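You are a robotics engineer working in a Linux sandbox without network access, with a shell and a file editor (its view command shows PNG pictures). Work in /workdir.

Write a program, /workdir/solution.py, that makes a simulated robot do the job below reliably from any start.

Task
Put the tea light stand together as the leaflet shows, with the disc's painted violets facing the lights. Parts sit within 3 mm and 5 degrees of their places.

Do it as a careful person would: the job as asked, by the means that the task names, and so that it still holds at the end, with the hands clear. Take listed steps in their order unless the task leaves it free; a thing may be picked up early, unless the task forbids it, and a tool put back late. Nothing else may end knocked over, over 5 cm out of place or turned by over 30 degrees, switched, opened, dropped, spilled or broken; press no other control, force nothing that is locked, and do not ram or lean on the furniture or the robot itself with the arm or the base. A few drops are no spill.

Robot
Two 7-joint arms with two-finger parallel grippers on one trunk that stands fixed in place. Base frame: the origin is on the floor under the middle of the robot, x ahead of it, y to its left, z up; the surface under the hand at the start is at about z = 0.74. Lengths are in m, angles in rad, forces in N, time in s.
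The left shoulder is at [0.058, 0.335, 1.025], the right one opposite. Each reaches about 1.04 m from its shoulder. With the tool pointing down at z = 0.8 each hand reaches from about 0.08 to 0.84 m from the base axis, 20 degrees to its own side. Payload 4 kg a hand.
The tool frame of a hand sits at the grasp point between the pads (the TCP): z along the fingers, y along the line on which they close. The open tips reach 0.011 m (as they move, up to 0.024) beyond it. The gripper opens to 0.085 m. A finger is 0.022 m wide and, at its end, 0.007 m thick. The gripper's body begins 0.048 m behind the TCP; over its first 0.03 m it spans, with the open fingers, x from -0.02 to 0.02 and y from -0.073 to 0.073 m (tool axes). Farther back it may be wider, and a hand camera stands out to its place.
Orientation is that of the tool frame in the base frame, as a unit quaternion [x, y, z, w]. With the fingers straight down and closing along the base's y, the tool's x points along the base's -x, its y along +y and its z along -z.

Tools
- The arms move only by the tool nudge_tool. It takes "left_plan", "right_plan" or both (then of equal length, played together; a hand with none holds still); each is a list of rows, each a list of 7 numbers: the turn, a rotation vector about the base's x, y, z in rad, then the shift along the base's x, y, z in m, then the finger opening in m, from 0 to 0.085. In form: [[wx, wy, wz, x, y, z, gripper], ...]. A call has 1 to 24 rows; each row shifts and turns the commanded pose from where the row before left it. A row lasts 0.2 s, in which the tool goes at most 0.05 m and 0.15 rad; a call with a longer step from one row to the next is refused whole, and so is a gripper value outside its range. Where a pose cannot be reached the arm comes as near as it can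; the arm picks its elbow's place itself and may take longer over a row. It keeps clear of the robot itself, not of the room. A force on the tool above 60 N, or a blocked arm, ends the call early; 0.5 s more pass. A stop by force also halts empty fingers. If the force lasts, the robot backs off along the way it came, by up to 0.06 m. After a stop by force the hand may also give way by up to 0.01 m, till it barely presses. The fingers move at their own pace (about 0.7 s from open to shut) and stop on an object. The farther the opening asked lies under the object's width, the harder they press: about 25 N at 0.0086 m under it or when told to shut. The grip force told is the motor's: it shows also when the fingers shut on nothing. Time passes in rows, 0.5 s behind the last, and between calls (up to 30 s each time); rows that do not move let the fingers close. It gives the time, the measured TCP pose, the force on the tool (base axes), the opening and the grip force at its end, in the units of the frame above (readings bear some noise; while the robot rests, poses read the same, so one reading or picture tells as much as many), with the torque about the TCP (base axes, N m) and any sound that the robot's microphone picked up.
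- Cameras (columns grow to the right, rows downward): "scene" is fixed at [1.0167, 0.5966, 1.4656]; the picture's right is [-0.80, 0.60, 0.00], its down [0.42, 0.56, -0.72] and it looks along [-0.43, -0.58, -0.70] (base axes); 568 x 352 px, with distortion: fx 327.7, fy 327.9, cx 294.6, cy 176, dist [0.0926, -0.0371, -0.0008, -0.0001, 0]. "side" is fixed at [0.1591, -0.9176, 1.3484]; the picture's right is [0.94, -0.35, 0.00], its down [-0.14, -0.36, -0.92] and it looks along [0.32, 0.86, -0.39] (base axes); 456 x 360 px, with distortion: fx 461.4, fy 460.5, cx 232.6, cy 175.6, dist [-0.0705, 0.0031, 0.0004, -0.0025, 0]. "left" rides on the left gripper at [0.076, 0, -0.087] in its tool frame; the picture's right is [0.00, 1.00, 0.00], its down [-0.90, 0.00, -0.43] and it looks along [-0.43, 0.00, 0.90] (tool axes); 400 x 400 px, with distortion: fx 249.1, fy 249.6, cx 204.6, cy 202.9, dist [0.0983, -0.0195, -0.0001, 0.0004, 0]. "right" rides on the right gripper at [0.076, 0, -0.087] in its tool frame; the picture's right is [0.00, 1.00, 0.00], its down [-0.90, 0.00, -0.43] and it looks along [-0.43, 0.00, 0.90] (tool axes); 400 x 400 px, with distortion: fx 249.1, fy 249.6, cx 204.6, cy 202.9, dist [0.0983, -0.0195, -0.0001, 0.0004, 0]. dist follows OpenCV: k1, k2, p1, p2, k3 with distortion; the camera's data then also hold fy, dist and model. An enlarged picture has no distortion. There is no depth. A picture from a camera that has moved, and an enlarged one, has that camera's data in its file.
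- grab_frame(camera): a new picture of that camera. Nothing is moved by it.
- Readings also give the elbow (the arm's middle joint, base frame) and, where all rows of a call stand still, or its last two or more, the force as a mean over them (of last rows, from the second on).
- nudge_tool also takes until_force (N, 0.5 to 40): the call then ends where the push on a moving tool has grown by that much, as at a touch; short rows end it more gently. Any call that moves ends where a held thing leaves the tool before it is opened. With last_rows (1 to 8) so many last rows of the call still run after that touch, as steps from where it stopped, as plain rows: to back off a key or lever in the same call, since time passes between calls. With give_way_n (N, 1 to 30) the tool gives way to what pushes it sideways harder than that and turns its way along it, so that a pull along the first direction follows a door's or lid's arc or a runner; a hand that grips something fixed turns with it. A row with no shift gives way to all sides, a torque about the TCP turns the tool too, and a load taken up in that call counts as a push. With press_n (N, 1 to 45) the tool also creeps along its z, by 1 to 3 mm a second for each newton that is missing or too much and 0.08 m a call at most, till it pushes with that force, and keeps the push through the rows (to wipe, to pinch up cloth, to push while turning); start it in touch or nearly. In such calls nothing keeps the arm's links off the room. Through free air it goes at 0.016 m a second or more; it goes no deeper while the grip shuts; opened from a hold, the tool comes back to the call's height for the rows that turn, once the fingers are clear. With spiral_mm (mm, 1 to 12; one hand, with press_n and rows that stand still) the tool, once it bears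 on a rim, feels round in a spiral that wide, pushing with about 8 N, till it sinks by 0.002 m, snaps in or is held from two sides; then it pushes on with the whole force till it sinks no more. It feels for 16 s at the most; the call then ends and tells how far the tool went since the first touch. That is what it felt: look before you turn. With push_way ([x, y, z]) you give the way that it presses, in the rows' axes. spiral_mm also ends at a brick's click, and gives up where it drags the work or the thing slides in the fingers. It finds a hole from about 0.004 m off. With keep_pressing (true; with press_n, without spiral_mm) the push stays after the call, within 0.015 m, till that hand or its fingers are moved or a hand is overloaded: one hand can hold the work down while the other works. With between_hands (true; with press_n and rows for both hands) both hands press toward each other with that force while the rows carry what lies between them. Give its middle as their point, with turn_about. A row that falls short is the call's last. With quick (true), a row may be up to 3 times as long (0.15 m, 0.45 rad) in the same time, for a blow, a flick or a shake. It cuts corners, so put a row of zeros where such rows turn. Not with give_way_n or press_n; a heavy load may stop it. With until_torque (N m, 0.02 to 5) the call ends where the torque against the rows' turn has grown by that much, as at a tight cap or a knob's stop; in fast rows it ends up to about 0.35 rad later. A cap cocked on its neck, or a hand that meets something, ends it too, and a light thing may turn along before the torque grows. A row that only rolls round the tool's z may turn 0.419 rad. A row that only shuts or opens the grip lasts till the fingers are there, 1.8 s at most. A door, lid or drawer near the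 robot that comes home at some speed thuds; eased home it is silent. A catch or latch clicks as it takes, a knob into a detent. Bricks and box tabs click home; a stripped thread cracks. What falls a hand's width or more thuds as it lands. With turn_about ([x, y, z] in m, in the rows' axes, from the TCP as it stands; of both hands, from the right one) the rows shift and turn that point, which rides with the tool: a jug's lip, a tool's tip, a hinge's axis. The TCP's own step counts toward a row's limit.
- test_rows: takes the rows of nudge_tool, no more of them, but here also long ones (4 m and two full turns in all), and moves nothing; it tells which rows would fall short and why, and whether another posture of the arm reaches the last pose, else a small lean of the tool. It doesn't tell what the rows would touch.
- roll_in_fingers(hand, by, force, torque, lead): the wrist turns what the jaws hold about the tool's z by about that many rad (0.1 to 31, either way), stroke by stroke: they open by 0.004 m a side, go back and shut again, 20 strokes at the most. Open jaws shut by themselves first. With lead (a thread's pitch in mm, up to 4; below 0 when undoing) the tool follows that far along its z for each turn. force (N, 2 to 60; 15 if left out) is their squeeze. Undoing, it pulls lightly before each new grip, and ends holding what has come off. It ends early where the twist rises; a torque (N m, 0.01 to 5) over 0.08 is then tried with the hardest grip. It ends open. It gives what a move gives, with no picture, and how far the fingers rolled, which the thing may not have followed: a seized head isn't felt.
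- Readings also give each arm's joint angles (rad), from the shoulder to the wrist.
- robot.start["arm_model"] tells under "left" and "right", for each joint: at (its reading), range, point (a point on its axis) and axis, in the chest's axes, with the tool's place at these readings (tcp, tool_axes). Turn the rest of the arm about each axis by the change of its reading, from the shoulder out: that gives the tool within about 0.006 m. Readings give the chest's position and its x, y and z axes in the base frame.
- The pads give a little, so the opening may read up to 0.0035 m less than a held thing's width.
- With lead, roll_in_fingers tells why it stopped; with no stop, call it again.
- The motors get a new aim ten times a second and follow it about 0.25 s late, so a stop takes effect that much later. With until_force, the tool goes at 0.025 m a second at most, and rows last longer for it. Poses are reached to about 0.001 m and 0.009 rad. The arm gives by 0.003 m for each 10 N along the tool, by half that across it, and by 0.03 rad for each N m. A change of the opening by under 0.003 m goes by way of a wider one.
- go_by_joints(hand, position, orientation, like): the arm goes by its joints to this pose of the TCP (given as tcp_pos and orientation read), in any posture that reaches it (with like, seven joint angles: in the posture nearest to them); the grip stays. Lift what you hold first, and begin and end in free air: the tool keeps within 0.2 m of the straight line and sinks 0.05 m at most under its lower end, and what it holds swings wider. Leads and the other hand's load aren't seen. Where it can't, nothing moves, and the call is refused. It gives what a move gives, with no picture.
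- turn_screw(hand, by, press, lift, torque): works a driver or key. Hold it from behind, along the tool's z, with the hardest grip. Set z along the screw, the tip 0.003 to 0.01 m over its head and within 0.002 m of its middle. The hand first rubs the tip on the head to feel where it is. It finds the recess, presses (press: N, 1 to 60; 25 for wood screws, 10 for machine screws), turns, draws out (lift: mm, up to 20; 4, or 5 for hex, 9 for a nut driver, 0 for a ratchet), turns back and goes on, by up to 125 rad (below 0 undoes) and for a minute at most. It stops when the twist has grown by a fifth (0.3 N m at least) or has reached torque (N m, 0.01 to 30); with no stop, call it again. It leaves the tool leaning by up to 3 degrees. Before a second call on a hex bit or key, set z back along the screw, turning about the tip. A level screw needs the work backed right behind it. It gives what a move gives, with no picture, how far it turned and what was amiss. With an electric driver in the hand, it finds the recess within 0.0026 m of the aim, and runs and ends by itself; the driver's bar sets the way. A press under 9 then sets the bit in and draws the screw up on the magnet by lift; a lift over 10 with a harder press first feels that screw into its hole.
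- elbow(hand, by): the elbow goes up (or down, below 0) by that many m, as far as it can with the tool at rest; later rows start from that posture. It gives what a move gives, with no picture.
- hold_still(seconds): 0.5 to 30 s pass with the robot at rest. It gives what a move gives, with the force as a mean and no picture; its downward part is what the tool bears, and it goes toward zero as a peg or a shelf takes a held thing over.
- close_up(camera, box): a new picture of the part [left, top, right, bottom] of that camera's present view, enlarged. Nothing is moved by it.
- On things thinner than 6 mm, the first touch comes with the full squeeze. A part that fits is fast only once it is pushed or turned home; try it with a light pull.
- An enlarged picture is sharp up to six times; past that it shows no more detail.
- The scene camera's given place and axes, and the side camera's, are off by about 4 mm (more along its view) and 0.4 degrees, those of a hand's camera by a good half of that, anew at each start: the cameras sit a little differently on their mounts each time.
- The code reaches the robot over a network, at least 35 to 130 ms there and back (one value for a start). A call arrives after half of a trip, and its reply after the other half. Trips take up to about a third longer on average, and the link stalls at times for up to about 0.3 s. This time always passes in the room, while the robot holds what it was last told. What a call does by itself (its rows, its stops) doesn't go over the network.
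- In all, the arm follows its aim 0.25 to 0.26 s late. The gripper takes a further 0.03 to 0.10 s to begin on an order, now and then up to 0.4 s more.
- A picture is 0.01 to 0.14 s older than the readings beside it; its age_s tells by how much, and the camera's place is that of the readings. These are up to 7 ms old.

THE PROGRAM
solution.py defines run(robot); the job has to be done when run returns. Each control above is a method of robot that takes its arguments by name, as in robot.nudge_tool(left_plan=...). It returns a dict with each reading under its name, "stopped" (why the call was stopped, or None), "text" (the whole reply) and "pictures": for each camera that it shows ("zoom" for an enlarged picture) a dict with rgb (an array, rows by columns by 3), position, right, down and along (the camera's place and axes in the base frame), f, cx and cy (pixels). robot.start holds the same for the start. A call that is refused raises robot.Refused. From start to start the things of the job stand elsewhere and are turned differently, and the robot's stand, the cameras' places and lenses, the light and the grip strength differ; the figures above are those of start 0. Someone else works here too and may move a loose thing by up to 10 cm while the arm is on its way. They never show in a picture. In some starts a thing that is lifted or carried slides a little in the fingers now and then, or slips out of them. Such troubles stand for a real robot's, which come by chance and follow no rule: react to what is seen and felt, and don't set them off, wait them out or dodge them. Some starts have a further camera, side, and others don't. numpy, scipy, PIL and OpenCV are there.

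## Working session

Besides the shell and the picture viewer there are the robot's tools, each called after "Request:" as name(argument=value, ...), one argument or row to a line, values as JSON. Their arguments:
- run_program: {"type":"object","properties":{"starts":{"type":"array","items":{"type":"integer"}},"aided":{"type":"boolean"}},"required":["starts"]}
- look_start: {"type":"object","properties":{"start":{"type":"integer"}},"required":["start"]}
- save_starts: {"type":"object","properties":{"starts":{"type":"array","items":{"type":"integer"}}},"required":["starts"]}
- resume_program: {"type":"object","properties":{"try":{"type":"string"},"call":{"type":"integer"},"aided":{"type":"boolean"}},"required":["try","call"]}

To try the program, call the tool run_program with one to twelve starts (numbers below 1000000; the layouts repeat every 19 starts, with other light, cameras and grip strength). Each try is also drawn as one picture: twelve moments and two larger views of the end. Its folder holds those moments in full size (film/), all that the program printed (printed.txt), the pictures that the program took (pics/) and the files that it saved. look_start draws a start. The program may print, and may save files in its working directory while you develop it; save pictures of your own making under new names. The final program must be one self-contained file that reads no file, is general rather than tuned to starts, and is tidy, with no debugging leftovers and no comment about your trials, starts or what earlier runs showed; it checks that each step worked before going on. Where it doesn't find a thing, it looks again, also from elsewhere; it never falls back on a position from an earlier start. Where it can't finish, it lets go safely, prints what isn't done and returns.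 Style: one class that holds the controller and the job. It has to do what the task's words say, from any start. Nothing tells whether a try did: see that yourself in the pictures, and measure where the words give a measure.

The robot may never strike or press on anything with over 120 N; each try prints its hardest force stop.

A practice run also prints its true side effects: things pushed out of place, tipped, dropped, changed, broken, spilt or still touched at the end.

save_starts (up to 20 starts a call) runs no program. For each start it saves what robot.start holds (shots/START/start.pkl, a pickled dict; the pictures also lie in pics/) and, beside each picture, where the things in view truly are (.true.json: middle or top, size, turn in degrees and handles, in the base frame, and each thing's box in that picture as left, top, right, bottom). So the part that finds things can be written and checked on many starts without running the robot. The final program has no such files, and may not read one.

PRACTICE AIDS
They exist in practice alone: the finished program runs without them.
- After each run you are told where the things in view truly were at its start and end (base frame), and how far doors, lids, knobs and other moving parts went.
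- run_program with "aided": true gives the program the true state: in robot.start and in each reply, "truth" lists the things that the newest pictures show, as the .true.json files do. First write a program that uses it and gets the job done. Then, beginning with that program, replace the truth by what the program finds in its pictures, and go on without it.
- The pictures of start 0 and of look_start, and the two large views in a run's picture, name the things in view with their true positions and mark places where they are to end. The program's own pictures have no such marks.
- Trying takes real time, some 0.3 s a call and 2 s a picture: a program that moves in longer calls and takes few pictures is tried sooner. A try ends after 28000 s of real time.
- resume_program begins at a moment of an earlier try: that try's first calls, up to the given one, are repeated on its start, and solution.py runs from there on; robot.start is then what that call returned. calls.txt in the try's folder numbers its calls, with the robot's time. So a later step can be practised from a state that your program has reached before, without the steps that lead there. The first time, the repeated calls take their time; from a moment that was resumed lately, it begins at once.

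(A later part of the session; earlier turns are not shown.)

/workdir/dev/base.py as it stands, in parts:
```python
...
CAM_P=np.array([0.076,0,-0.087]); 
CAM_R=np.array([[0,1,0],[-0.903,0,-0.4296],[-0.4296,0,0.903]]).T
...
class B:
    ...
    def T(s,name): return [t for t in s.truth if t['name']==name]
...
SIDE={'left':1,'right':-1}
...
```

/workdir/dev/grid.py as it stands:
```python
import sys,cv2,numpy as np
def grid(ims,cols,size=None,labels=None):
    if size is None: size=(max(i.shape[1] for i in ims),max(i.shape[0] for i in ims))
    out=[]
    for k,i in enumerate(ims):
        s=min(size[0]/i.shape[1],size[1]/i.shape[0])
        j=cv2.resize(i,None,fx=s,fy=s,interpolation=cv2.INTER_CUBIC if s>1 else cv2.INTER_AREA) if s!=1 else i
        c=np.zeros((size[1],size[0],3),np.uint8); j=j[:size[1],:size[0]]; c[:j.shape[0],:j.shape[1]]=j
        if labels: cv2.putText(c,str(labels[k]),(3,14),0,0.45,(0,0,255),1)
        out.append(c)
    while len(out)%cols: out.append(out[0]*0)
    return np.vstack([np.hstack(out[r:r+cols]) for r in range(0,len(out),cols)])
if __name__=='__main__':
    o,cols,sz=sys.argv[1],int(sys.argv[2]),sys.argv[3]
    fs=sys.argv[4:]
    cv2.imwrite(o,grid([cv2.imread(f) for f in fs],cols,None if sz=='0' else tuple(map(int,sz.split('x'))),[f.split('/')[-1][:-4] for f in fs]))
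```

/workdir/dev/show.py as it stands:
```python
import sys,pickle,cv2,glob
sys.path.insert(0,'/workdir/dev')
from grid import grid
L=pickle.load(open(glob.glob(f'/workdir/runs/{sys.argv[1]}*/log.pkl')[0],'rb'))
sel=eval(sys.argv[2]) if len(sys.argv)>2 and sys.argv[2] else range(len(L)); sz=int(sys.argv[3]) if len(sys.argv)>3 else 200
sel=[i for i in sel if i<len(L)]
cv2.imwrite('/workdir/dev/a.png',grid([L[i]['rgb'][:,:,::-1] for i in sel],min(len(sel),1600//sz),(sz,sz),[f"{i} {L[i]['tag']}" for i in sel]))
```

Request:
run_program(
  starts=[95,96,97,98,99,100,101,102,103,104,105,106],
  aided=true,
)

```text
start 95: the program ran to its end; ended at 66 s after 56 calls; force stops 0; side effects: none; picture: runs/007_start95/film.png
truly, at the start (base frame, m): tea light stand middle [0.66, 0.167, 0.755], turned -140.0 degrees; finished violet disc middle [0.721, 0.396, 0.81], turned -94.0 degrees; tea light middle [0.48, -0.057, 0.751], turned 51.0 degrees; glass chimney middle [0.749, -0.057, 0.781], turned -106.0 degrees; tea light middle [0.65, -0.155, 0.756], turned 93.0 degrees; glass chimney middle [0.574, -0.031, 0.772], turned -33.0 degrees; tea light board middle [0.713, -0.05, 0.744], turned -90.0 degrees; violet disc holder middle [0.724, 0.396, 0.756], turned -94.0 degrees
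truly, at the end (base frame, m): tea light stand middle [0.66, 0.167, 0.755], turned -140.0 degrees; finished violet disc middle [0.721, 0.396, 0.81], turned -94.0 degrees; tea light middle [0.48, -0.057, 0.751], turned 51.0 degrees; glass chimney middle [0.749, -0.057, 0.781], turned -106.0 degrees; tea light middle [0.65, -0.155, 0.756], turned 93.0 degrees; glass chimney middle [0.574, -0.031, 0.772], turned -33.0 degrees; tea light board middle [0.713, -0.05, 0.744], turned -90.0 degrees; brush box middle [0.67, -0.573, 0.75], turned 1.0 degrees

start 96: the program ran to its end; ended at 66 s after 56 calls; force stops 0; side effects: none; picture: runs/007_start96/film.png
truly, at the start (base frame, m): tea light stand middle [0.465, 0.069, 0.755], turned 174.0 degrees; finished violet disc middle [0.596, 0.298, 0.81], turned -108.0 degrees; tea light middle [0.573, -0.199, 0.76], turned -139.0 degrees; glass chimney middle [0.415, -0.085, 0.772], turned 74.0 degrees; tea light middle [0.668, 0.136, 0.751], turned -102.0 degrees; glass chimney middle [0.588, -0.31, 0.772], turned -149.0 degrees; tea light board middle [0.613, -0.15, 0.744], turned -90.0 degrees; violet disc holder middle [0.599, 0.298, 0.756], turned -108.0 degrees; tea light leaflet middle [0.82, 0.126, 0.873], turned -93.0 degrees
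truly, at the end (base frame, m): tea light stand middle [0.465, 0.069, 0.755], turned 174.0 degrees; finished violet disc middle [0.596, 0.298, 0.81], turned -108.0 degrees; tea light middle [0.573, -0.199, 0.76], turned -139.0 degrees; glass chimney middle [0.415, -0.085, 0.772], turned 74.0 degrees; tea light middle [0.668, 0.136, 0.751], turned -102.0 degrees; glass chimney middle [0.588, -0.31, 0.772], turned -149.0 degrees; tea light board middle [0.613, -0.15, 0.744], turned -90.0 degrees; brush box middle [0.57, -0.673, 0.75], turned 1.0 degrees; violet disc holder middle [0.599, 0.298, 0.756], turned -108.0 degrees
short left [0.4724 0.3382 0.93  ] (np.float64(1.2566370614359172), array([ 0., -0.,  0.])) 0.0042226007260934405 0.007219614854272122 [-0.089, 0.379, -0.07, 1.791, 0.023, 0.974, 1.895]
short left [0.36 0.42 1.07] (np.float64(2.0420352248333655), array([ 0., -0.,  0.])) 0.004598912915026838 0.0044494445428194095 [-0.045, 0.003, 0.264, 1.787, 0.0, 1.349, 1.405]

start 97: the program ran to its end; ended at 65 s after 56 calls; force stops 0; side effects: none; picture: runs/007_start97/film.png
truly, at the start (base frame, m): tea light stand middle [0.512, 0.199, 0.755], turned -50.0 degrees; finished violet disc middle [0.571, 0.412, 0.81], turned -87.0 degrees; tea light middle [0.472, 0.026, 0.758], turned 19.0 degrees; glass chimney middle [0.618, -0.155, 0.778], turned -75.0 degrees; tea light middle [0.579, -0.232, 0.751], turned 36.0 degrees; glass chimney middle [0.402, -0.018, 0.772], turned -35.0 degrees; tea light board middle [0.563, -0.05, 0.744], turned -90.0 degrees; violet disc holder middle [0.574, 0.412, 0.756], turned -87.0 degrees; tea light leaflet middle [0.794, 0.144, 0.873], turned -90.0 degrees
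truly, at the end (base frame, m): tea light stand middle [0.512, 0.199, 0.755], turned -50.0 degrees; finished violet disc middle [0.571, 0.412, 0.81], turned -87.0 degrees; tea light middle [0.472, 0.026, 0.758], turned 19.0 degrees; glass chimney middle [0.618, -0.155, 0.778], turned -75.0 degrees; tea light middle [0.579, -0.232, 0.751], turned 36.0 degrees; glass chimney middle [0.402, -0.018, 0.772], turned -35.0 degrees; tea light board middle [0.563, -0.05, 0.744], turned -90.0 degrees; brush box middle [0.52, -0.573, 0.75], turned 1.0 degrees; violet disc holder middle [0.574, 0.412, 0.756], turned -87.0 degrees; tea light leaflet middle [0.794, 0.144, 0.873], turned -90.0 degrees
short left [0.55 0.36 1.07] (np.float64(1.5707963267948963), array([ 0., -0.,  0.])) 0.004387482193696033 0.005657693536297395 [-0.234, 0.459, -0.284, 1.192, 0.12, 1.508, 1.541]
short left [0.55 0.04 1.07] (np.float64(1.5707963267948963), array([ 0., -0.,  0.])) 0.00531507290636731 0.0052922894676653105 [0.398, 0.665, -0.319, 0.874, 0.199, 1.623, 0.929]
short left [0.512 0.199 0.93 ] (np.float64(0.908947409218794), array([ 0., -0.,  0.])) 0.004248529157249641 0.008713520070321447 [-0.021, 0.552, -0.478, 1.583, 0.274, 1.08, 1.71]
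short left [0.571 0.412 0.92 ] (np.float64(-1.5184364492350666), array([ 0., -0.,  0.])) 0.00468401537145211 0.0075919439094189875 [0.115, 0.628, 0.466, 1.433, -0.293, 1.154, -1.232]
short left [0.4412 0.4052 0.93  ] (np.float64(1.6231562043547263), array([ 0., -0.,  0.])) 0.007842719981677085 0.0064710676396407514 [-0.318, 0.326, -0.155, 1.897, 0.068, 0.918, 1.644]
short left [0.472 0.026 0.91 ] (np.float64(0.758821767400478), array([ 0., -0.,  0.])) 0.005021951811795871 0.005194260601178063 [0.391, 0.644, -0.414, 1.447, 0.271, 1.112, 1.534]
short left [0.472 0.026 0.91 ] (np.float64(2.358821767400478), array([ 0., -0.,  0.])) 0.004456455991031467 0.0024063695346887145 [0.623, 0.597, -0.016, 1.496, 0.012, 1.047, 0.14]

start 98: the program ran to its end; ended at 65 s after 56 calls; force stops 0; side effects: none; picture: runs/007_start98/film.png
truly, at the start (base frame, m): tea light stand middle [0.545, 0.122, 0.755], turned -100.0 degrees; finished violet disc middle [0.561, 0.314, 0.81], turned -91.0 degrees; tea light middle [0.557, -0.043, 0.756], turned 120.0 degrees; glass chimney middle [0.421, -0.019, 0.772], turned 10.0 degrees; tea light middle [0.684, -0.31, 0.751], turned -177.0 degrees; glass chimney middle [0.476, -0.296, 0.772], turned 171.0 degrees; violet disc holder middle [0.564, 0.314, 0.756], turned -91.0 degrees; tea light board middle [0.563, -0.146, 0.744], turned -94.0 degrees; tea light leaflet middle [0.787, 0.135, 0.873], turned -95.0 degrees
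truly, at the end (base frame, m): tea light stand middle [0.545, 0.122, 0.755], turned -100.0 degrees; finished violet disc middle [0.561, 0.314, 0.81], turned -91.0 degrees; tea light middle [0.557, -0.043, 0.756], turned 120.0 degrees; glass chimney middle [0.421, -0.019, 0.772], turned 10.0 degrees; tea light middle [0.684, -0.31, 0.751], turned -177.0 degrees; glass chimney middle [0.476, -0.296, 0.772], turned 171.0 degrees; tea light board middle [0.563, -0.146, 0.744], turned -94.0 degrees; violet disc holder middle [0.564, 0.314, 0.756], turned -91.0 degrees

start 99: the program ran to its end; ended at 69 s after 56 calls; force stops 0; side effects: none; picture: runs/007_start99/film.png
truly, at the start (base frame, m): tea light stand middle [0.592, 0.188, 0.755], turned 9.0 degrees; finished violet disc middle [0.621, 0.359, 0.81], turned -92.0 degrees; tea light middle [0.675, -0.17, 0.76], turned 151.0 degrees; glass chimney middle [0.641, -0.085, 0.781], turned -118.0 degrees; tea light middle [0.506, -0.195, 0.758], turned 140.0 degrees; glass chimney middle [0.432, -0.049, 0.772], turned 92.0 degrees; violet disc holder middle [0.623, 0.359, 0.756], turned -92.0 degrees; tea light board middle [0.584, -0.109, 0.744], turned -81.0 degrees; tea light leaflet middle [0.851, 0.127, 0.873], turned -92.0 degrees
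truly, at the end (base frame, m): tea light stand middle [0.592, 0.188, 0.755], turned 9.0 degrees; finished violet disc middle [0.621, 0.359, 0.81], turned -92.0 degrees; tea light middle [0.675, -0.17, 0.76], turned 151.0 degrees; glass chimney middle [0.641, -0.085, 0.781], turned -118.0 degrees; tea light middle [0.506, -0.195, 0.758], turned 140.0 degrees; glass chimney middle [0.432, -0.049, 0.772], turned 92.0 degrees; tea light board middle [0.584, -0.109, 0.744], turned -81.0 degrees; violet disc holder middle [0.623, 0.359, 0.756], turned -92.0 degrees
short right [ 0.55 -0.36  1.07] (np.float64(-1.5707963267948963), array([ 0., -0.,  0.])) 0.00623939099592264 0.0034646213473234796 [-0.279, 0.469, -0.354, 1.192, 0.157, 1.504, 1.524]
short left [0.592 0.188 0.93 ] (np.float64(2.8713726584041153), array([ 0., -0.,  0.])) 0.00401621712560469 0.004039129535590681 [0.391, 0.674, 0.246, 1.293, -0.164, 1.197, 0.133]
short left [0.4911 0.3635 0.93  ] (np.float64(-1.6057029118347832), array([ 0., -0.,  0.])) 0.006129379909594005 0.0022200368452922285 [0.419, 0.487, 0.738, 1.738, -0.368, 1.058, -1.093]
short left [0.4911 0.3635 0.93  ] (np.float64(1.53588974175501), array([ 0., -0.,  0.])) 0.006026439571491887 0.005511612542647849 [-0.079, 0.4, -0.009, 1.752, 0.009, 0.986, 1.669]

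start 100: the program ran to its end; ended at 68 s after 56 calls; force stops 0; side effects: none; picture: runs/007_start100/film.png
truly, at the start (base frame, m): tea light stand middle [0.452, 0.158, 0.755], turned -35.0 degrees; finished violet disc middle [0.604, 0.35, 0.81], turned -89.0 degrees; tea light middle [0.508, -0.23, 0.751], turned -116.0 degrees; glass chimney middle [0.488, -0.045, 0.772], turned 77.0 degrees; tea light middle [0.684, -0.144, 0.76], turned 26.0 degrees; glass chimney middle [0.598, -0.233, 0.772], turned 74.0 degrees; tea light board middle [0.617, -0.085, 0.744], turned -89.0 degrees; violet disc holder middle [0.606, 0.35, 0.756], turned -89.0 degrees
truly, at the end (base frame, m): tea light stand middle [0.452, 0.158, 0.755], turned -35.0 degrees; finished violet disc middle [0.604, 0.35, 0.81], turned -89.0 degrees; tea light middle [0.508, -0.23, 0.751], turned -116.0 degrees; glass chimney middle [0.488, -0.045, 0.772], turned 77.0 degrees; tea light middle [0.684, -0.144, 0.76], turned 26.0 degrees; glass chimney middle [0.598, -0.233, 0.772], turned 74.0 degrees; tea light board middle [0.617, -0.085, 0.744], turned -89.0 degrees; violet disc holder middle [0.606, 0.35, 0.756], turned -89.0 degrees; brush box middle [0.57, -0.623, 0.75], turned 1.0 degrees
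short left [0.452 0.158 0.93 ] (np.float64(0.7777794528597397), array([ 0., -0.,  0.])) 0.004188078318274391 0.007683528184922134 [-0.017, 0.476, -0.623, 1.749, 0.328, 1.021, 1.641]
short left [0.474  0.3477 0.93  ] (np.float64(-1.5533430342749535), array([ 0., -0.,  0.])) 0.0046731129632371065 0.004693894979986993 [0.234, 0.384, 0.375, 1.819, -0.166, 0.97, -1.381]
short left [0.474  0.3477 0.93  ] (np.float64(1.5882496193148399), array([ 0., -0.,  0.])) 0.004430394140361312 0.0027618425124103204 [-0.298, 0.396, -0.342, 1.777, 0.157, 0.998, 1.449]
short right [ 0.488 -0.045  0.91 ] (np.float64(-0.8066498538432816), array([ 0., -0.,  0.])) 0.004780167361086817 0.0035302390591105885 [0.117, 0.778, -0.878, 1.429, 0.614, 1.222, 1.272]

start 101: the program ran to its end; ended at 64 s after 56 calls; force stops 0; side effects: none; picture: runs/007_start101/film.png
truly, at the start (base frame, m): tea light stand middle [0.561, 0.056, 0.755], turned 148.0 degrees; finished violet disc middle [0.644, 0.26, 0.81], turned -59.0 degrees; tea light middle [0.699, -0.148, 0.76], turned 150.0 degrees; glass chimney middle [0.487, -0.139, 0.772], turned 49.0 degrees; tea light middle [0.77, -0.359, 0.751], turned 176.0 degrees; glass chimney middle [0.675, -0.368, 0.772], turned -75.0 degrees; violet disc holder middle [0.646, 0.261, 0.756], turned -59.0 degrees; tea light leaflet middle [0.901, 0.04, 0.873], turned -95.0 degrees; tea light board middle [0.663, -0.2, 0.744], turned -90.0 degrees
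truly, at the end (base frame, m): tea light stand middle [0.561, 0.056, 0.755], turned 148.0 degrees; finished violet disc middle [0.644, 0.26, 0.81], turned -59.0 degrees; tea light middle [0.699, -0.148, 0.76], turned 150.0 degrees; glass chimney middle [0.487, -0.139, 0.772], turned 49.0 degrees; tea light middle [0.77, -0.359, 0.751], turned 176.0 degrees; glass chimney middle [0.675, -0.368, 0.772], turned -75.0 degrees; tea light board middle [0.663, -0.2, 0.744], turned -90.0 degrees

start 102: the program ran to its end; ended at 62 s after 56 calls; force stops 0; side effects: none; picture: runs/007_start102/film.png
truly, at the start (base frame, m): tea light stand middle [0.535, 0.119, 0.755], turned -66.0 degrees; finished violet disc middle [0.555, 0.315, 0.81], turned -90.0 degrees; tea light middle [0.461, -0.066, 0.755], turned -150.0 degrees; glass chimney middle [0.649, -0.227, 0.779], turned 165.0 degrees; tea light middle [0.566, -0.302, 0.751], turned 121.0 degrees; glass chimney middle [0.46, -0.183, 0.778], turned -168.0 degrees; violet disc holder middle [0.558, 0.315, 0.756], turned -90.0 degrees; tea light board middle [0.563, -0.15, 0.744], turned -90.0 degrees; tea light leaflet middle [0.791, 0.152, 0.873], turned -98.0 degrees
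truly, at the end (base frame, m): tea light stand middle [0.535, 0.119, 0.755], turned -66.0 degrees; finished violet disc middle [0.555, 0.315, 0.81], turned -90.0 degrees; tea light middle [0.461, -0.066, 0.755], turned -150.0 degrees; glass chimney middle [0.649, -0.227, 0.779], turned 165.0 degrees; tea light middle [0.566, -0.302, 0.751], turned 121.0 degrees; glass chimney middle [0.46, -0.183, 0.778], turned -168.0 degrees; tea light board middle [0.563, -0.15, 0.744], turned -90.0 degrees; violet disc holder middle [0.558, 0.315, 0.756], turned -90.0 degrees
short left [0.55 0.04 1.07] (np.float64(1.5707963267948963), array([ 0., -0.,  0.])) 0.005652433104424867 0.006325489453275694 [0.417, 0.677, -0.298, 0.817, 0.192, 1.667, 0.937]
short left [0.425 0.315 0.93 ] (np.float64(1.5707963267948963), array([ 0., -0.,  0.])) 0.005704384278780722 0.0052922894676653105 [-0.017, 0.279, -0.052, 1.955, 0.014, 0.906, 1.527]

start 103: the program ran to its end; ended at 66 s after 56 calls; force stops 0; side effects: none; picture: runs/007_start103/film.png
truly, at the start (base frame, m): tea light stand middle [0.485, 0.115, 0.755], turned 160.0 degrees; finished violet disc middle [0.532, 0.294, 0.81], turned -81.0 degrees; tea light middle [0.37, -0.125, 0.751], turned 161.0 degrees; glass chimney middle [0.511, -0.303, 0.772], turned 179.0 degrees; tea light middle [0.592, -0.309, 0.751], turned 8.0 degrees; glass chimney middle [0.411, -0.23, 0.772], turned 67.0 degrees; violet disc holder middle [0.534, 0.295, 0.756], turned -81.0 degrees; tea light board middle [0.563, -0.15, 0.744], turned -90.0 degrees; tea light leaflet middle [0.805, 0.052, 0.873], turned -92.0 degrees
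truly, at the end (base frame, m): tea light stand middle [0.485, 0.115, 0.755], turned 160.0 degrees; finished violet disc middle [0.532, 0.294, 0.81], turned -81.0 degrees; tea light middle [0.37, -0.125, 0.751], turned 161.0 degrees; glass chimney middle [0.511, -0.303, 0.772], turned 179.0 degrees; tea light middle [0.592, -0.309, 0.751], turned 8.0 degrees; glass chimney middle [0.411, -0.23, 0.772], turned 67.0 degrees; tea light board middle [0.563, -0.15, 0.744], turned -90.0 degrees; violet disc holder middle [0.534, 0.295, 0.756], turned -81.0 degrees; brush box middle [0.52, -0.673, 0.75], turned 1.0 degrees; tea light leaflet middle [0.805, 0.052, 0.873], turned -92.0 degrees

start 104: the program ran to its end; ended at 64 s after 56 calls; force stops 0; side effects: none; picture: runs/007_start104/film.png
truly, at the start (base frame, m): tea light stand middle [0.57, 0.037, 0.755], turned -75.0 degrees; finished violet disc middle [0.55, 0.253, 0.81], turned -72.0 degrees; tea light middle [0.483, -0.248, 0.76], turned 106.0 degrees; glass chimney middle [0.471, -0.324, 0.772], turned -118.0 degrees; tea light middle [0.365, -0.066, 0.751], turned -34.0 degrees; glass chimney middle [0.395, -0.179, 0.772], turned -99.0 degrees; tea light board middle [0.563, -0.2, 0.744], turned -90.0 degrees; violet disc holder middle [0.552, 0.254, 0.756], turned -72.0 degrees
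truly, at the end (base frame, m): tea light stand middle [0.57, 0.037, 0.755], turned -75.0 degrees; finished violet disc middle [0.55, 0.253, 0.81], turned -72.0 degrees; tea light middle [0.483, -0.248, 0.76], turned 106.0 degrees; glass chimney middle [0.471, -0.324, 0.772], turned -118.0 degrees; tea light middle [0.365, -0.066, 0.751], turned -34.0 degrees; glass chimney middle [0.395, -0.179, 0.772], turned -99.0 degrees; tea light board middle [0.563, -0.2, 0.744], turned -90.0 degrees; violet disc holder middle [0.552, 0.254, 0.756], turned -72.0 degrees

start 105: the program ran to its end; ended at 75 s after 57 calls; force stops 0; side effects: none; picture: runs/007_start105/film.png
truly, at the start (base frame, m): tea light stand middle [0.606, 0.17, 0.755], turned -178.0 degrees; finished violet disc middle [0.672, 0.401, 0.81], turned -92.0 degrees; tea light middle [0.617, 0.024, 0.757], turned -97.0 degrees; glass chimney middle [0.711, 0.001, 0.781], turned 20.0 degrees; tea light middle [0.62, -0.058, 0.757], turned 145.0 degrees; glass chimney middle [0.745, -0.148, 0.779], turned -158.0 degrees; violet disc holder middle [0.674, 0.401, 0.756], turned -92.0 degrees; tea light board middle [0.715, -0.044, 0.744], turned -88.0 degrees
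truly, at the end (base frame, m): tea light stand middle [0.606, 0.17, 0.755], turned -178.0 degrees; finished violet disc middle [0.672, 0.401, 0.81], turned -92.0 degrees; tea light middle [0.617, 0.024, 0.757], turned -97.0 degrees; glass chimney middle [0.711, 0.001, 0.781], turned 20.0 degrees; tea light middle [0.62, -0.058, 0.757], turned 145.0 degrees; glass chimney middle [0.745, -0.148, 0.779], turned -158.0 degrees; tea light board middle [0.715, -0.044, 0.744], turned -88.0 degrees; tea light leaflet middle [0.943, 0.178, 0.873], turned -84.0 degrees; yellow flower disc middle [0.705, -0.157, 0.506], turned -40.0 degrees; tall spacer board middle [0.808, -0.092, 0.497], turned -90.0 degrees; violet disc holder middle [0.674, 0.401, 0.756], turned -92.0 degrees
short left [0.55 0.04 1.07] (np.float64(1.5707963267948963), array([ 0., -0.,  0.])) 0.004119465984809127 0.0031605174787041976 [0.387, 0.688, -0.353, 0.827, 0.222, 1.656, 0.927]

start 106: the program ran to its end; ended at 65 s after 56 calls; force stops 0; side effects: none; picture: runs/007_start106/film.png
truly, at the start (base frame, m): tea light stand middle [0.559, 0.071, 0.755], turned -95.0 degrees; finished violet disc middle [0.527, 0.288, 0.81], turned -76.0 degrees; tea light middle [0.631, -0.104, 0.76], turned -42.0 degrees; glass chimney middle [0.397, 0.12, 0.772], turned 10.0 degrees; tea light middle [0.432, -0.017, 0.751], turned 166.0 degrees; glass chimney middle [0.581, -0.182, 0.781], turned 103.0 degrees; violet disc holder middle [0.529, 0.289, 0.756], turned -76.0 degrees; tea light board middle [0.563, -0.15, 0.744], turned -90.0 degrees; tea light leaflet middle [0.8, 0.145, 0.873], turned -96.0 degrees
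truly, at the end (base frame, m): tea light stand middle [0.559, 0.071, 0.755], turned -95.0 degrees; finished violet disc middle [0.527, 0.288, 0.81], turned -76.0 degrees; tea light middle [0.631, -0.104, 0.76], turned -42.0 degrees; glass chimney middle [0.397, 0.12, 0.772], turned 10.0 degrees; tea light middle [0.432, -0.017, 0.751], turned 166.0 degrees; glass chimney middle [0.581, -0.182, 0.781], turned 103.0 degrees; tea light board middle [0.563, -0.15, 0.744], turned -90.0 degrees; violet disc holder middle [0.529, 0.289, 0.756], turned -76.0 degrees; tea light leaflet middle [0.8, 0.145, 0.873], turned -96.0 degrees
```

Request:
run_program(
  starts=[107,108,109,110,111,112,113],
  aided=true,
)

```text
start 107: the program ran to its end; ended at 66 s after 56 calls; force stops 0; side effects: none; picture: runs/008_start107/film.png
truly, at the start (base frame, m): tea light stand middle [0.597, 0.084, 0.755], turned -139.0 degrees; finished violet disc middle [0.636, 0.3, 0.81], turned -81.0 degrees; tea light middle [0.699, -0.281, 0.751], turned -72.0 degrees; glass chimney middle [0.618, -0.266, 0.777], turned -11.0 degrees; tea light middle [0.484, -0.122, 0.751], turned 169.0 degrees; glass chimney middle [0.789, -0.179, 0.772], turned 129.0 degrees; violet disc holder middle [0.638, 0.301, 0.756], turned -81.0 degrees; tea light board middle [0.663, -0.15, 0.744], turned -90.0 degrees; tea light leaflet middle [0.842, 0.194, 0.873], turned -93.0 degrees
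truly, at the end (base frame, m): tea light stand middle [0.597, 0.084, 0.755], turned -139.0 degrees; finished violet disc middle [0.636, 0.3, 0.81], turned -81.0 degrees; tea light middle [0.699, -0.281, 0.751], turned -72.0 degrees; glass chimney middle [0.618, -0.266, 0.777], turned -11.0 degrees; tea light middle [0.484, -0.122, 0.751], turned 169.0 degrees; glass chimney middle [0.789, -0.179, 0.772], turned 129.0 degrees; tea light board middle [0.663, -0.15, 0.744], turned -90.0 degrees; violet disc holder middle [0.638, 0.301, 0.756], turned -81.0 degrees
short right [ 0.36 -0.42  1.07] (np.float64(-2.0420352248333655), array([ 0., -0.,  0.])) 0.0044698993277253705 0.008093011393537242 [-0.983, 0.044, -0.707, 1.765, 0.023, 1.34, 1.368]
short left [0.597 0.084 0.93 ] (np.float64(0.764185682925546), array([ 0., -0.,  0.])) 0.004259107887809418 0.005040281934218528 [0.232, 0.805, -0.417, 1.091, 0.309, 1.306, 1.759]
short left [0.597 0.084 0.93 ] (np.float64(2.704185682925546), array([ 0., -0.,  0.])) 0.006537583651472413 0.00663448748120901 [0.436, 0.754, 0.017, 1.094, -0.014, 1.293, 0.023]
short left [0.5076 0.2797 0.93  ] (np.float64(1.7278759594743862), array([ 0., -0.,  0.])) 0.004485769986848106 0.002471679341170941 [-0.033, 0.449, -0.195, 1.676, 0.098, 1.023, 1.218]
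short right [ 0.484 -0.122  0.91 ] (np.float64(-0.9363523909991937), array([ 0., -0.,  0.])) 0.004852834223420331 0.00477599586434002 [-0.077, 0.681, -0.881, 1.609, 0.565, 1.129, 1.26]

start 108: the program ran to its end; ended at 59 s after 56 calls; force stops 0; side effects: none; picture: runs/008_start108/film.png
truly, at the start (base frame, m): tea light stand middle [0.528, 0.238, 0.755], turned -160.0 degrees; finished violet disc middle [0.58, 0.413, 0.81], turned -82.0 degrees; tea light middle [0.864, -0.135, 0.751], turned 161.0 degrees; glass chimney middle [0.442, 0.076, 0.772], turned 73.0 degrees; tea light middle [0.613, 0.003, 0.76], turned -179.0 degrees; glass chimney middle [0.48, -0.06, 0.772], turned 15.0 degrees; violet disc holder middle [0.583, 0.414, 0.756], turned -82.0 degrees; tea light board middle [0.613, -0.05, 0.744], turned -90.0 degrees; tea light leaflet middle [0.843, 0.198, 0.873], turned -98.0 degrees
truly, at the end (base frame, m): tea light stand middle [0.528, 0.238, 0.755], turned -160.0 degrees; finished violet disc middle [0.58, 0.413, 0.81], turned -82.0 degrees; tea light middle [0.864, -0.135, 0.751], turned 161.0 degrees; glass chimney middle [0.442, 0.076, 0.772], turned 73.0 degrees; tea light middle [0.613, 0.003, 0.76], turned -179.0 degrees; glass chimney middle [0.48, -0.06, 0.772], turned 15.0 degrees; tea light board middle [0.613, -0.05, 0.744], turned -90.0 degrees; tea light leaflet middle [0.843, 0.198, 0.873], turned -98.0 degrees; violet disc holder middle [0.583, 0.414, 0.756], turned -82.0 degrees
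short left [0.55 0.04 1.07] (np.float64(1.5707963267948963), array([ 0., -0.,  0.])) 0.049314703689670496 0.002000301401451839 [3.063, -0.915, 1.648, 1.005, 0.962, 1.85, 0.581]
short right [ 0.55 -0.36  1.07] (np.float64(-1.5707963267948963), array([ 0., -0.,  0.])) 0.039705163392183655 0.00468780030622431 [-0.14, 0.456, -0.265, 1.211, 0.117, 1.494, 1.461]
short left [0.4513 0.3949 0.93  ] (np.float64(-1.4311699866353502), array([ 0., -0.,  0.])) 0.004942605262673942 0.0028667188817804467 [2.267, -0.469, 2.21, 1.88, 0.44, 1.018, -1.957]
short left [0.4513 0.3949 0.93  ] (np.float64(1.7104226669544431), array([ 0., -0.,  0.])) 0.0048558706641093 0.005052194439931134 [2.082, -1.005, 1.464, 1.862, 0.995, 1.499, 0.62]
short left [0.613 0.003 0.91 ] (np.float64(0.8609064071995691), array([ 0., -0.,  0.])) 0.10120069169724083 0.8599731430620213 [3.06, -1.178, 1.569, 1.393, 1.185, 1.635, 0.096]
short left [0.613 0.003 0.91 ] (np.float64(2.460906407199569), array([ 0., -0.,  0.])) 0.09900994899503786 0.7216091230704663 [3.061, -1.178, 1.574, 1.384, 1.185, 1.635, 0.086]
short right [ 0.48 -0.06  0.91] (np.float64(-0.8224595697821826), array([ 0., -0.,  0.])) 0.0049396356140913745 0.004581688555918333 [0.262, 0.625, -0.499, 1.508, 0.319, 1.093, 1.489]

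start 109: the program ran to its end; ended at 68 s after 56 calls; force stops 0; side effects: none; picture: runs/008_start109/film.png
truly, at the start (base frame, m): tea light stand middle [0.601, 0.164, 0.755], turned -87.0 degrees; finished violet disc middle [0.585, 0.362, 0.81], turned -87.0 degrees; tea light middle [0.457, 0.159, 0.751], turned 23.0 degrees; glass chimney middle [0.595, -0.044, 0.781], turned -101.0 degrees; tea light middle [0.616, -0.149, 0.76], turned -111.0 degrees; glass chimney middle [0.388, -0.079, 0.772], turned 82.0 degrees; tea light board middle [0.613, -0.1, 0.744], turned -90.0 degrees; violet disc holder middle [0.587, 0.362, 0.756], turned -87.0 degrees; tea light leaflet middle [0.827, 0.147, 0.873], turned -92.0 degrees
truly, at the end (base frame, m): tea light stand middle [0.601, 0.164, 0.755], turned -87.0 degrees; finished violet disc middle [0.585, 0.362, 0.81], turned -87.0 degrees; tea light middle [0.457, 0.159, 0.751], turned 23.0 degrees; glass chimney middle [0.595, -0.044, 0.781], turned -101.0 degrees; tea light middle [0.616, -0.149, 0.76], turned -111.0 degrees; glass chimney middle [0.388, -0.079, 0.772], turned 82.0 degrees; tea light board middle [0.613, -0.1, 0.744], turned -90.0 degrees; tea light leaflet middle [0.827, 0.147, 0.873], turned -92.0 degrees; violet disc holder middle [0.587, 0.362, 0.756], turned -87.0 degrees
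short right [ 0.595 -0.044  0.91 ] (np.float64(-0.9033972933848956), array([ 0., -0.,  0.])) 0.004012480529547736 0.005202194211291315 [0.311, 0.859, -0.424, 1.035, 0.326, 1.309, 1.55]

start 110: the program ran to its end; ended at 65 s after 56 calls; force stops 0; side effects: none; picture: runs/008_start110/film.png
truly, at the start (base frame, m): tea light stand middle [0.627, 0.176, 0.755], turned 79.0 degrees; finished violet disc middle [0.656, 0.365, 0.81], turned -90.0 degrees; tea light middle [0.684, -0.265, 0.751], turned -134.0 degrees; glass chimney middle [0.681, -0.126, 0.781], turned 150.0 degrees; tea light middle [0.489, -0.099, 0.751], turned -75.0 degrees; glass chimney middle [0.523, 0.016, 0.772], turned 64.0 degrees; violet disc holder middle [0.658, 0.365, 0.756], turned -90.0 degrees; tea light board middle [0.663, -0.1, 0.744], turned -90.0 degrees; tea light leaflet middle [0.903, 0.187, 0.873], turned -92.0 degrees
truly, at the end (base frame, m): tea light stand middle [0.627, 0.176, 0.755], turned 79.0 degrees; finished violet disc middle [0.656, 0.365, 0.81], turned -90.0 degrees; tea light middle [0.684, -0.265, 0.751], turned -134.0 degrees; glass chimney middle [0.681, -0.126, 0.781], turned 150.0 degrees; tea light middle [0.489, -0.099, 0.751], turned -75.0 degrees; glass chimney middle [0.523, 0.016, 0.772], turned 64.0 degrees; tea light board middle [0.663, -0.1, 0.744], turned -90.0 degrees; violet disc holder middle [0.658, 0.365, 0.756], turned -90.0 degrees
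short left [0.55 0.04 1.07] (np.float64(1.5707963267948963), array([ 0., -0.,  0.])) 0.005095095681142835 0.006000888197200997 [0.401, 0.668, -0.312, 0.843, 0.195, 1.653, 0.932]
short right [ 0.55 -0.36  1.07] (np.float64(-1.5707963267948963), array([ 0., -0.,  0.])) 0.004223742416388594 0.007212160412077808 [-0.264, 0.454, -0.34, 1.227, 0.145, 1.484, 1.518]
short right [ 0.36 -0.42  1.07] (np.float64(-2.0420352248333655), array([ 0., -0.,  0.])) 0.0050000000000000175 0.0047260285333850785 [-0.496, 0.024, -0.204, 1.745, 0.01, 1.374, 1.389]
short right [ 0.489 -0.099  0.91 ] (np.float64(-0.8990291121339115), array([ 0., -0.,  0.])) 0.005581218504950342 0.00782193558722258 [0.161, 0.611, -0.539, 1.573, 0.34, 1.056, 1.449]

start 111: the program ran to its end; ended at 64 s after 56 calls; force stops 0; side effects: none; picture: runs/008_start111/film.png
truly, at the start (base frame, m): tea light stand middle [0.626, 0.049, 0.755], turned 16.0 degrees; finished violet disc middle [0.677, 0.29, 0.81], turned -63.0 degrees; tea light middle [0.57, 0.174, 0.751], turned -9.0 degrees; glass chimney middle [0.554, -0.096, 0.772], turned 153.0 degrees; tea light middle [0.684, -0.31, 0.751], turned 79.0 degrees; glass chimney middle [0.499, -0.182, 0.772], turned 116.0 degrees; violet disc holder middle [0.679, 0.291, 0.756], turned -63.0 degrees; tea light board middle [0.699, -0.155, 0.744], turned -90.0 degrees
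truly, at the end (base frame, m): tea light stand middle [0.626, 0.049, 0.755], turned 16.0 degrees; finished violet disc middle [0.677, 0.29, 0.81], turned -63.0 degrees; tea light middle [0.57, 0.174, 0.751], turned -9.0 degrees; glass chimney middle [0.554, -0.096, 0.772], turned 153.0 degrees; tea light middle [0.684, -0.31, 0.751], turned 79.0 degrees; glass chimney middle [0.499, -0.182, 0.772], turned 116.0 degrees; tea light board middle [0.699, -0.155, 0.744], turned -90.0 degrees; brush box middle [0.67, -0.673, 0.75], turned 1.0 degrees; yellow flower disc middle [0.705, -0.257, 0.506], turned -40.0 degrees; tall spacer middle [0.808, -0.304, 0.513], turned -90.0 degrees; tall spacer board middle [0.808, -0.192, 0.497], turned -90.0 degrees
short left [0.626 0.049 0.93 ] (np.float64(0.7335394588966069), array([ 0., -0.,  0.])) 0.004350861983561468 0.003907161429084046 [0.276, 0.923, -0.517, 0.88, 0.412, 1.421, 1.74]

start 112: the program ran to its end; ended at 63 s after 56 calls; force stops 0; side effects: none; picture: runs/008_start112/film.png
truly, at the start (base frame, m): tea light stand middle [0.522, 0.037, 0.755], turned -33.0 degrees; finished violet disc middle [0.564, 0.238, 0.81], turned -107.0 degrees; tea light middle [0.499, -0.333, 0.751], turned -128.0 degrees; glass chimney middle [0.391, -0.231, 0.772], turned -135.0 degrees; tea light middle [0.375, -0.14, 0.751], turned 148.0 degrees; glass chimney middle [0.69, -0.23, 0.772], turned 158.0 degrees; violet disc holder middle [0.566, 0.238, 0.756], turned -107.0 degrees; tea light board middle [0.563, -0.2, 0.744], turned -90.0 degrees; tea light leaflet middle [0.795, 0.125, 0.873], turned -92.0 degrees
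truly, at the end (base frame, m): tea light stand middle [0.522, 0.037, 0.755], turned -33.0 degrees; finished violet disc middle [0.564, 0.238, 0.81], turned -107.0 degrees; tea light middle [0.499, -0.333, 0.751], turned -128.0 degrees; glass chimney middle [0.391, -0.231, 0.772], turned -135.0 degrees; tea light middle [0.375, -0.14, 0.751], turned 148.0 degrees; glass chimney middle [0.69, -0.23, 0.772], turned 158.0 degrees; tea light board middle [0.563, -0.2, 0.744], turned -90.0 degrees; violet disc holder middle [0.566, 0.238, 0.756], turned -107.0 degrees; brush box middle [0.52, -0.723, 0.75], turned 1.0 degrees
short left [0.55 0.36 1.07] (np.float64(1.5707963267948963), array([ 0., -0.,  0.])) 0.03663017881474232 0.002000301401451839 [-0.065, 0.443, -0.124, 1.211, 0.051, 1.492, 1.518]
short right [ 0.55 -0.04  1.07] (np.float64(-1.5707963267948963), array([ 0., -0.,  0.])) 0.0505618433208284 0.008247409962008593 [3.06, -0.969, 1.515, 1.005, 1.068, 1.911, 0.538]
short left [0.55 0.04 1.07] (np.float64(1.5707963267948963), array([ 0., -0.,  0.])) 0.004666904755831278 0.006325489453275694 [0.464, 0.668, -0.169, 0.845, 0.108, 1.632, 0.979]
short right [ 0.55 -0.36  1.07] (np.float64(-1.5707963267948963), array([ 0., -0.,  0.])) 0.005559676249567081 0.007611503615531073 [2.388, -0.874, 1.511, 1.248, 0.909, 1.819, 0.963]
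short left [0.4397 0.276  0.93  ] (np.float64(-1.8675022996339323), array([ 0., -0.,  0.])) 0.004773071167823259 0.0031995257914125986 [0.616, 0.333, 0.625, 1.904, -0.236, 0.976, -1.157]
short left [0.4397 0.276  0.93  ] (np.float64(1.2740903539558606), array([ 0., -0.,  0.])) 0.004601238946594552 0.005336558285218417 [0.082, 0.328, -0.073, 1.885, 0.033, 0.932, 1.695]

start 113: the program ran to its end; ended at 64 s after 56 calls; force stops 0; side effects: none; picture: runs/008_start113/film.png
truly, at the start (base frame, m): tea light stand middle [0.552, 0.153, 0.755], turned -84.0 degrees; finished violet disc middle [0.573, 0.352, 0.81], turned -90.0 degrees; tea light middle [0.56, -0.003, 0.758], turned -34.0 degrees; glass chimney middle [0.397, 0.152, 0.772], turned 125.0 degrees; tea light middle [0.691, -0.254, 0.751], turned -59.0 degrees; glass chimney middle [0.391, 0.003, 0.772], turned -92.0 degrees; tea light board middle [0.563, -0.1, 0.744], turned -90.0 degrees; violet disc holder middle [0.575, 0.352, 0.756], turned -90.0 degrees; tea light leaflet middle [0.796, 0.155, 0.873], turned -91.0 degrees
truly, at the end (base frame, m): tea light stand middle [0.552, 0.153, 0.755], turned -84.0 degrees; finished violet disc middle [0.573, 0.352, 0.81], turned -90.0 degrees; tea light middle [0.56, -0.003, 0.758], turned -34.0 degrees; glass chimney middle [0.397, 0.152, 0.772], turned 125.0 degrees; tea light middle [0.691, -0.254, 0.751], turned -59.0 degrees; glass chimney middle [0.391, 0.003, 0.772], turned -92.0 degrees; tea light board middle [0.563, -0.1, 0.744], turned -90.0 degrees; violet disc holder middle [0.575, 0.352, 0.756], turned -90.0 degrees; tea light leaflet middle [0.796, 0.155, 0.873], turned -91.0 degrees
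short left [0.55 0.04 1.07] (np.float64(1.5707963267948963), array([ 0., -0.,  0.])) 0.005717516943569216 0.006325489453275556 [0.426, 0.66, -0.269, 0.871, 0.162, 1.627, 0.946]
short right [ 0.56  -0.003  0.91 ] (np.float64(-2.4156840156952297), array([ 0., -0.,  0.])) 0.004149698784249368 0.004475009057186441 [0.408, 0.817, -0.36, 1.105, 0.269, 1.267, -0.017]
```

```bash
cd /workdir; df -h . | tail -1; du -sh runs; cat > dev/t4.py <<'E'
import sys,pickle,cv2,glob
sys.path.insert(0,'/workdir/dev')
from grid import grid
ims=[];lab=[]
for s in range(95,114):
    L=pickle.load(open(glob.glob(f'/workdir/runs/*_start{s}/log.pkl')[0],'rb'))
    for p in L:
        if p['tag']=='glass chimney': ims.append(p['rgb'][:,:,::-1]); lab.append(s)
cv2.imwrite('dev/a.png',grid(ims,12,(140,140),lab))
E
python3 dev/t4.py
```

```text
/dev/vda        252G  2.1G   80G   3% /
676M	runs
```

View /workdir/dev/a.png

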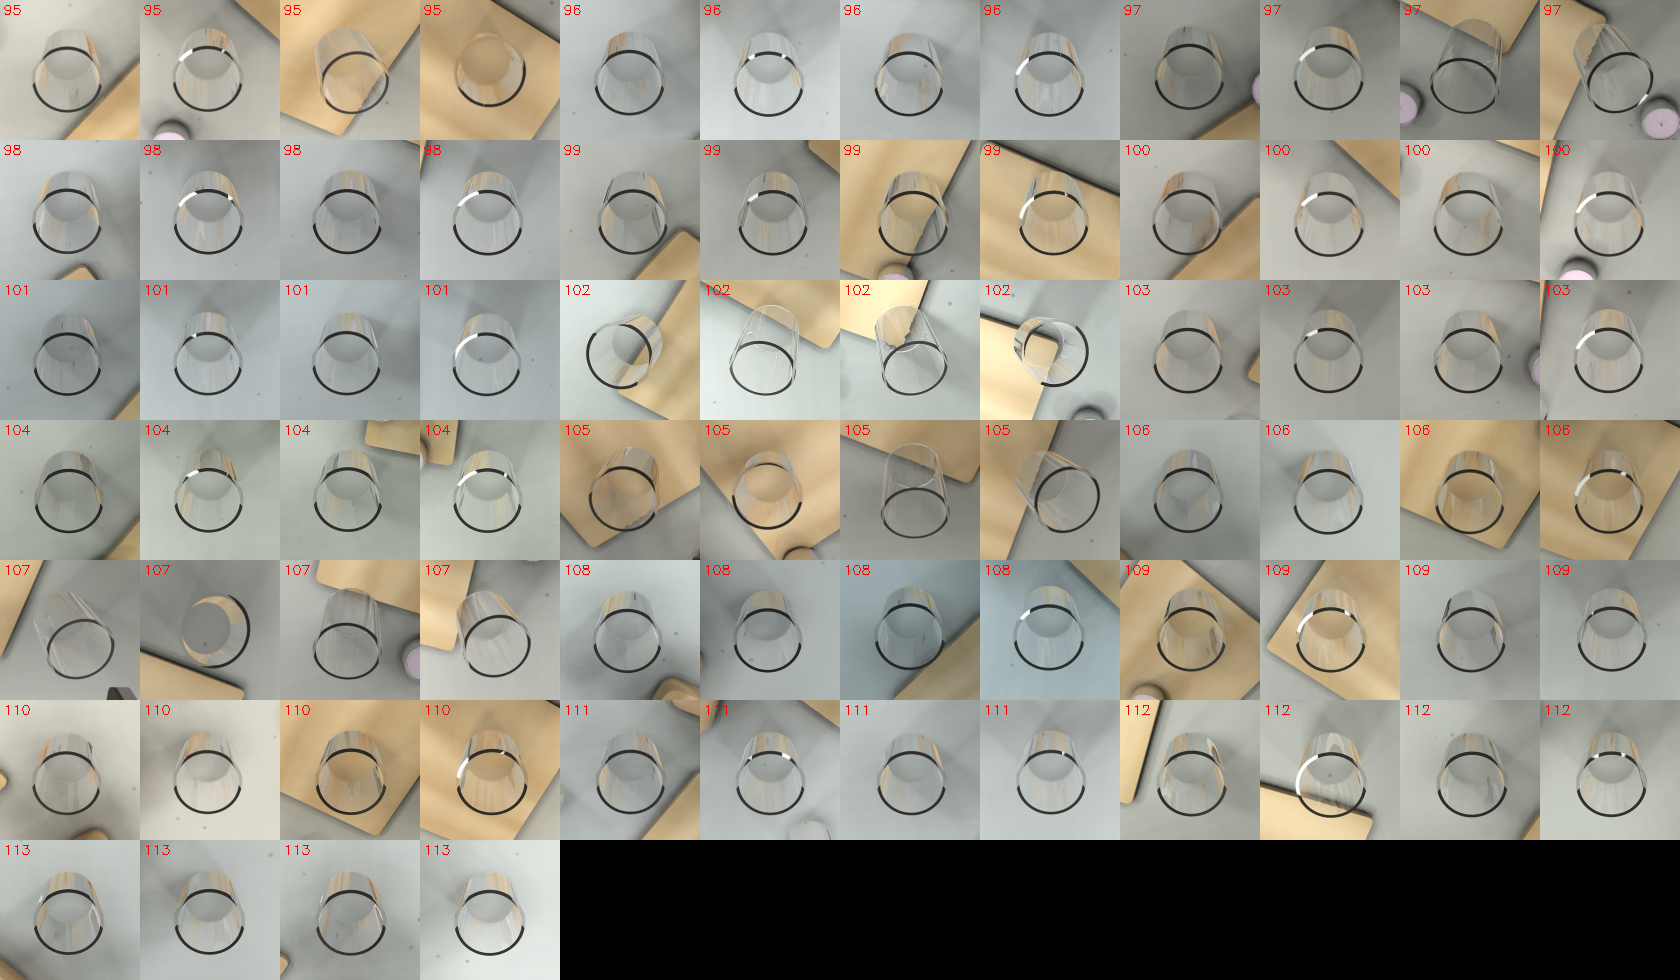

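```bash
cd /workdir
cat > dev/t5.py <<'E'
import sys,glob; sys.path.insert(0,'dev')
from base import *
for s in [96,97,98,99,101,102,110]:
    L=pickle.load(open(glob.glob(f'/workdir/runs/*_start{s}/log.pkl')[0],'rb'))
    print(s,[np.round((L[i]['tcp']-t)*1e3,1).tolist() for i,t in [(0,[.55,.2,1.07]),(10,[.55,.36,1.07]),(14,[.55,.04,1.07]),(5,[.55,-.2,1.07]),(12,[.55,-.04,1.07]),(18,[.55,-.36,1.07])]])
    for h in SIDE:
        D=[];A=[]
        for p in L:
            if p['cam']==h:
                R=np.array([p['right'],p['down'],p['along']]).T@CAM_R.T; D.append(p['position']-R@CAM_P-p['tcp']); A.append(Rot.from_matrix(R@p['R'].T).as_rotvec())
        print('   ',h,np.round(np.mean(D,0)*1e3,2),np.round(np.std(D,0)*1e3,2),np.round(np.mean(A,0)*1e3,2),np.round(np.std(A,0)*1e3,2))
for s in [*range(22),26,45,1000,5003,77777]:
    d=pickle.load(open(f'shots/{s}/start.pkl','rb'))
    for h in SIDE:
        q=d[h+'_joint angles']
        if abs(q[0])>1 or q[1]<0 or abs(q[2])>1.3 or q[6]<0: print(s,h,q,d[h+'_tcp_pos'])
E
python3 dev/t5.py
```

```text
96 [[-0.7, 0.1, -1.3], [-0.2, -0.9, 3.1], [-1.0, 1.7, -2.9], [0.0, -1.3, -0.5], [-1.7, 1.8, 0.8], [-0.7, -1.6, 0.6]]
    left [0.68 0.78 0.1 ] [0.15 0.28 0.16] [-0.86  0.81  0.13] [0.63 0.45 0.83]
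    right [-0.01 -1.11  0.68] [0.33 0.11 0.2 ] [-2.18  0.85 -0.24] [0.91 0.87 0.53]
97 [[-0.2, -1.3, 1.2], [1.7, 0.6, 4.0], [-1.0, 3.1, -4.2], [-1.4, -0.9, -0.1], [3.3, 1.1, 0.3], [-1.2, -0.9, 0.1]]
    left [-0.58 -0.58  0.29] [0.17 0.27 0.2 ] [ 1.21  1.73 -0.27] [0.76 0.7  0.63]
    right [-0.32  0.37  0.73] [0.2  0.11 0.11] [-0.34  0.8   0.4 ] [0.86 0.89 0.78]
98 [[0.6, -0.7, 0.6], [2.8, 0.0, 0.7], [-1.7, 1.2, -1.2], [0.4, -1.0, 0.3], [-0.5, 1.3, 0.4], [1.6, 1.1, 0.0]]
    left [-0.76  1.16  0.35] [0.22 0.25 0.1 ] [ 1.55 -0.42  0.68] [0.58 0.99 0.86]
    right [ 0.91 -0.27  0.87] [0.29 0.09 0.12] [0.02 0.1  1.07] [0.74 0.59 0.95]
99 [[0.5, 1.0, -0.7], [-2.3, -1.0, 1.2], [1.1, 1.0, 0.1], [0.2, 0.2, -0.6], [-0.8, 3.3, -0.5], [3.0, -5.2, 1.7]]
    left [-0.95  0.45  0.41] [0.14 0.39 0.18] [ 2.61 -0.89  0.45] [0.94 0.46 0.68]
    right [0.54 0.43 0.6 ] [0.2  0.19 0.19] [ 1.19 -1.58 -0.3 ] [0.82 1.21 0.43]
101 [[0.0, 0.4, -0.1], [0.6, 0.3, 0.3], [-0.8, 1.4, 1.8], [-1.3, -0.1, 0.0], [0.9, 0.0, 0.3], [1.2, -1.3, 2.5]]
    left [-0.86  0.2   0.06] [0.2  0.29 0.14] [-0.24 -0.27  1.57] [1.09 0.28 0.46]
    right [0.42 0.08 0.75] [0.23 0.21 0.1 ] [-2.05 -0.15  1.96] [0.57 0.74 0.6 ]
102 [[-0.5, 1.1, -0.4], [1.4, -0.6, -1.2], [1.3, 0.1, 5.5], [0.5, -0.4, 0.3], [1.0, -1.1, 0.2], [-0.8, 1.0, 0.6]]
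    left [ 0.89 -0.52  0.25] [0.15 0.26 0.12] [ 0.62  0.18 -0.65] [0.61 0.55 0.81]
    right [-0.75 -0.5   0.8 ] [0.2  0.14 0.11] [-0.29 -0.78 -1.04] [0.77 0.69 0.56]
110 [[-0.2, -0.5, 0.7], [1.7, -1.0, -2.3], [-0.2, 3.6, 3.6], [0.6, -1.2, 0.7], [2.6, -0.8, -1.1], [-2.6, 2.8, -1.8]]
    left [ 0.28 -0.75  0.24] [0.15 0.26 0.16] [0.67 1.23 1.99] [0.77 0.68 0.78]
    right [-0.77 -0.07  0.91] [0.19 0.09 0.11] [-0.67  0.8   1.91] [0.7  0.74 0.76]
8 right [0.668, 0.524, 1.108, 1.545, -0.475, 1.368, -2.658] [0.5099, -0.3408, 1.0114]
9 right [-0.812, 0.682, -1.545, 1.63, 0.684, 1.508, 2.365] [0.4515, -0.3029, 1.0301]
12 right [-0.712, 0.548, -1.384, 1.463, 0.538, 1.567, 2.498] [0.4635, -0.284, 1.0799]
17 right [0.456, 0.398, 0.883, 1.593, -0.318, 1.299, -2.665] [0.4861, -0.3957, 1.0153]
21 left [2.416, -0.791, 1.426, 1.525, 0.789, 1.705, 2.225] [0.4731, 0.2674, 1.0624]
1000 right [-0.904, 0.086, -0.038, 1.63, 0.003, 1.426, -2.278] [0.2848, -0.5933, 1.0894]
5003 right [2.119, -0.625, 1.431, 1.614, 0.62, 1.616, 2.454] [0.4348, -0.3266, 1.0785]
```

Request:
save_starts(
  starts=[108,112],
)

```text
shots/108: start.pkl, pics/000_scene.true.json, pics/000_right.true.json, pics/000_left.true.json, pics/000_side.true.json
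shots/112: start.pkl, pics/000_scene.true.json, pics/000_right.true.json, pics/000_left.true.json, pics/000_side.true.json
```

```bash
cd /workdir; cat > dev/t4.py <<'E'
import sys,pickle,cv2,glob,numpy as np
sys.path.insert(0,'/workdir/dev')
from grid import grid
ims=[];lab=[]
for s in range(95,114):
    L=pickle.load(open(glob.glob(f'/workdir/runs/*_start{s}/log.pkl')[0],'rb'))
    for p in L:
        if p['tag']=='tea light': ims.append(p['rgb'][60:340,60:340,::-1]); lab.append(s)
a=grid(ims[:72],12,(120,120),lab)
b=grid([ims[8][30:250,30:250],ims[1][30:250,30:250],L[16]['rgb'][:,:,::-1],L[25]['rgb'][:,:,::-1]],4,(360,360))
cv2.imwrite('dev/a.png',np.vstack([a,b]))
E
python3 dev/t4.py
```

```text
(no output)
```

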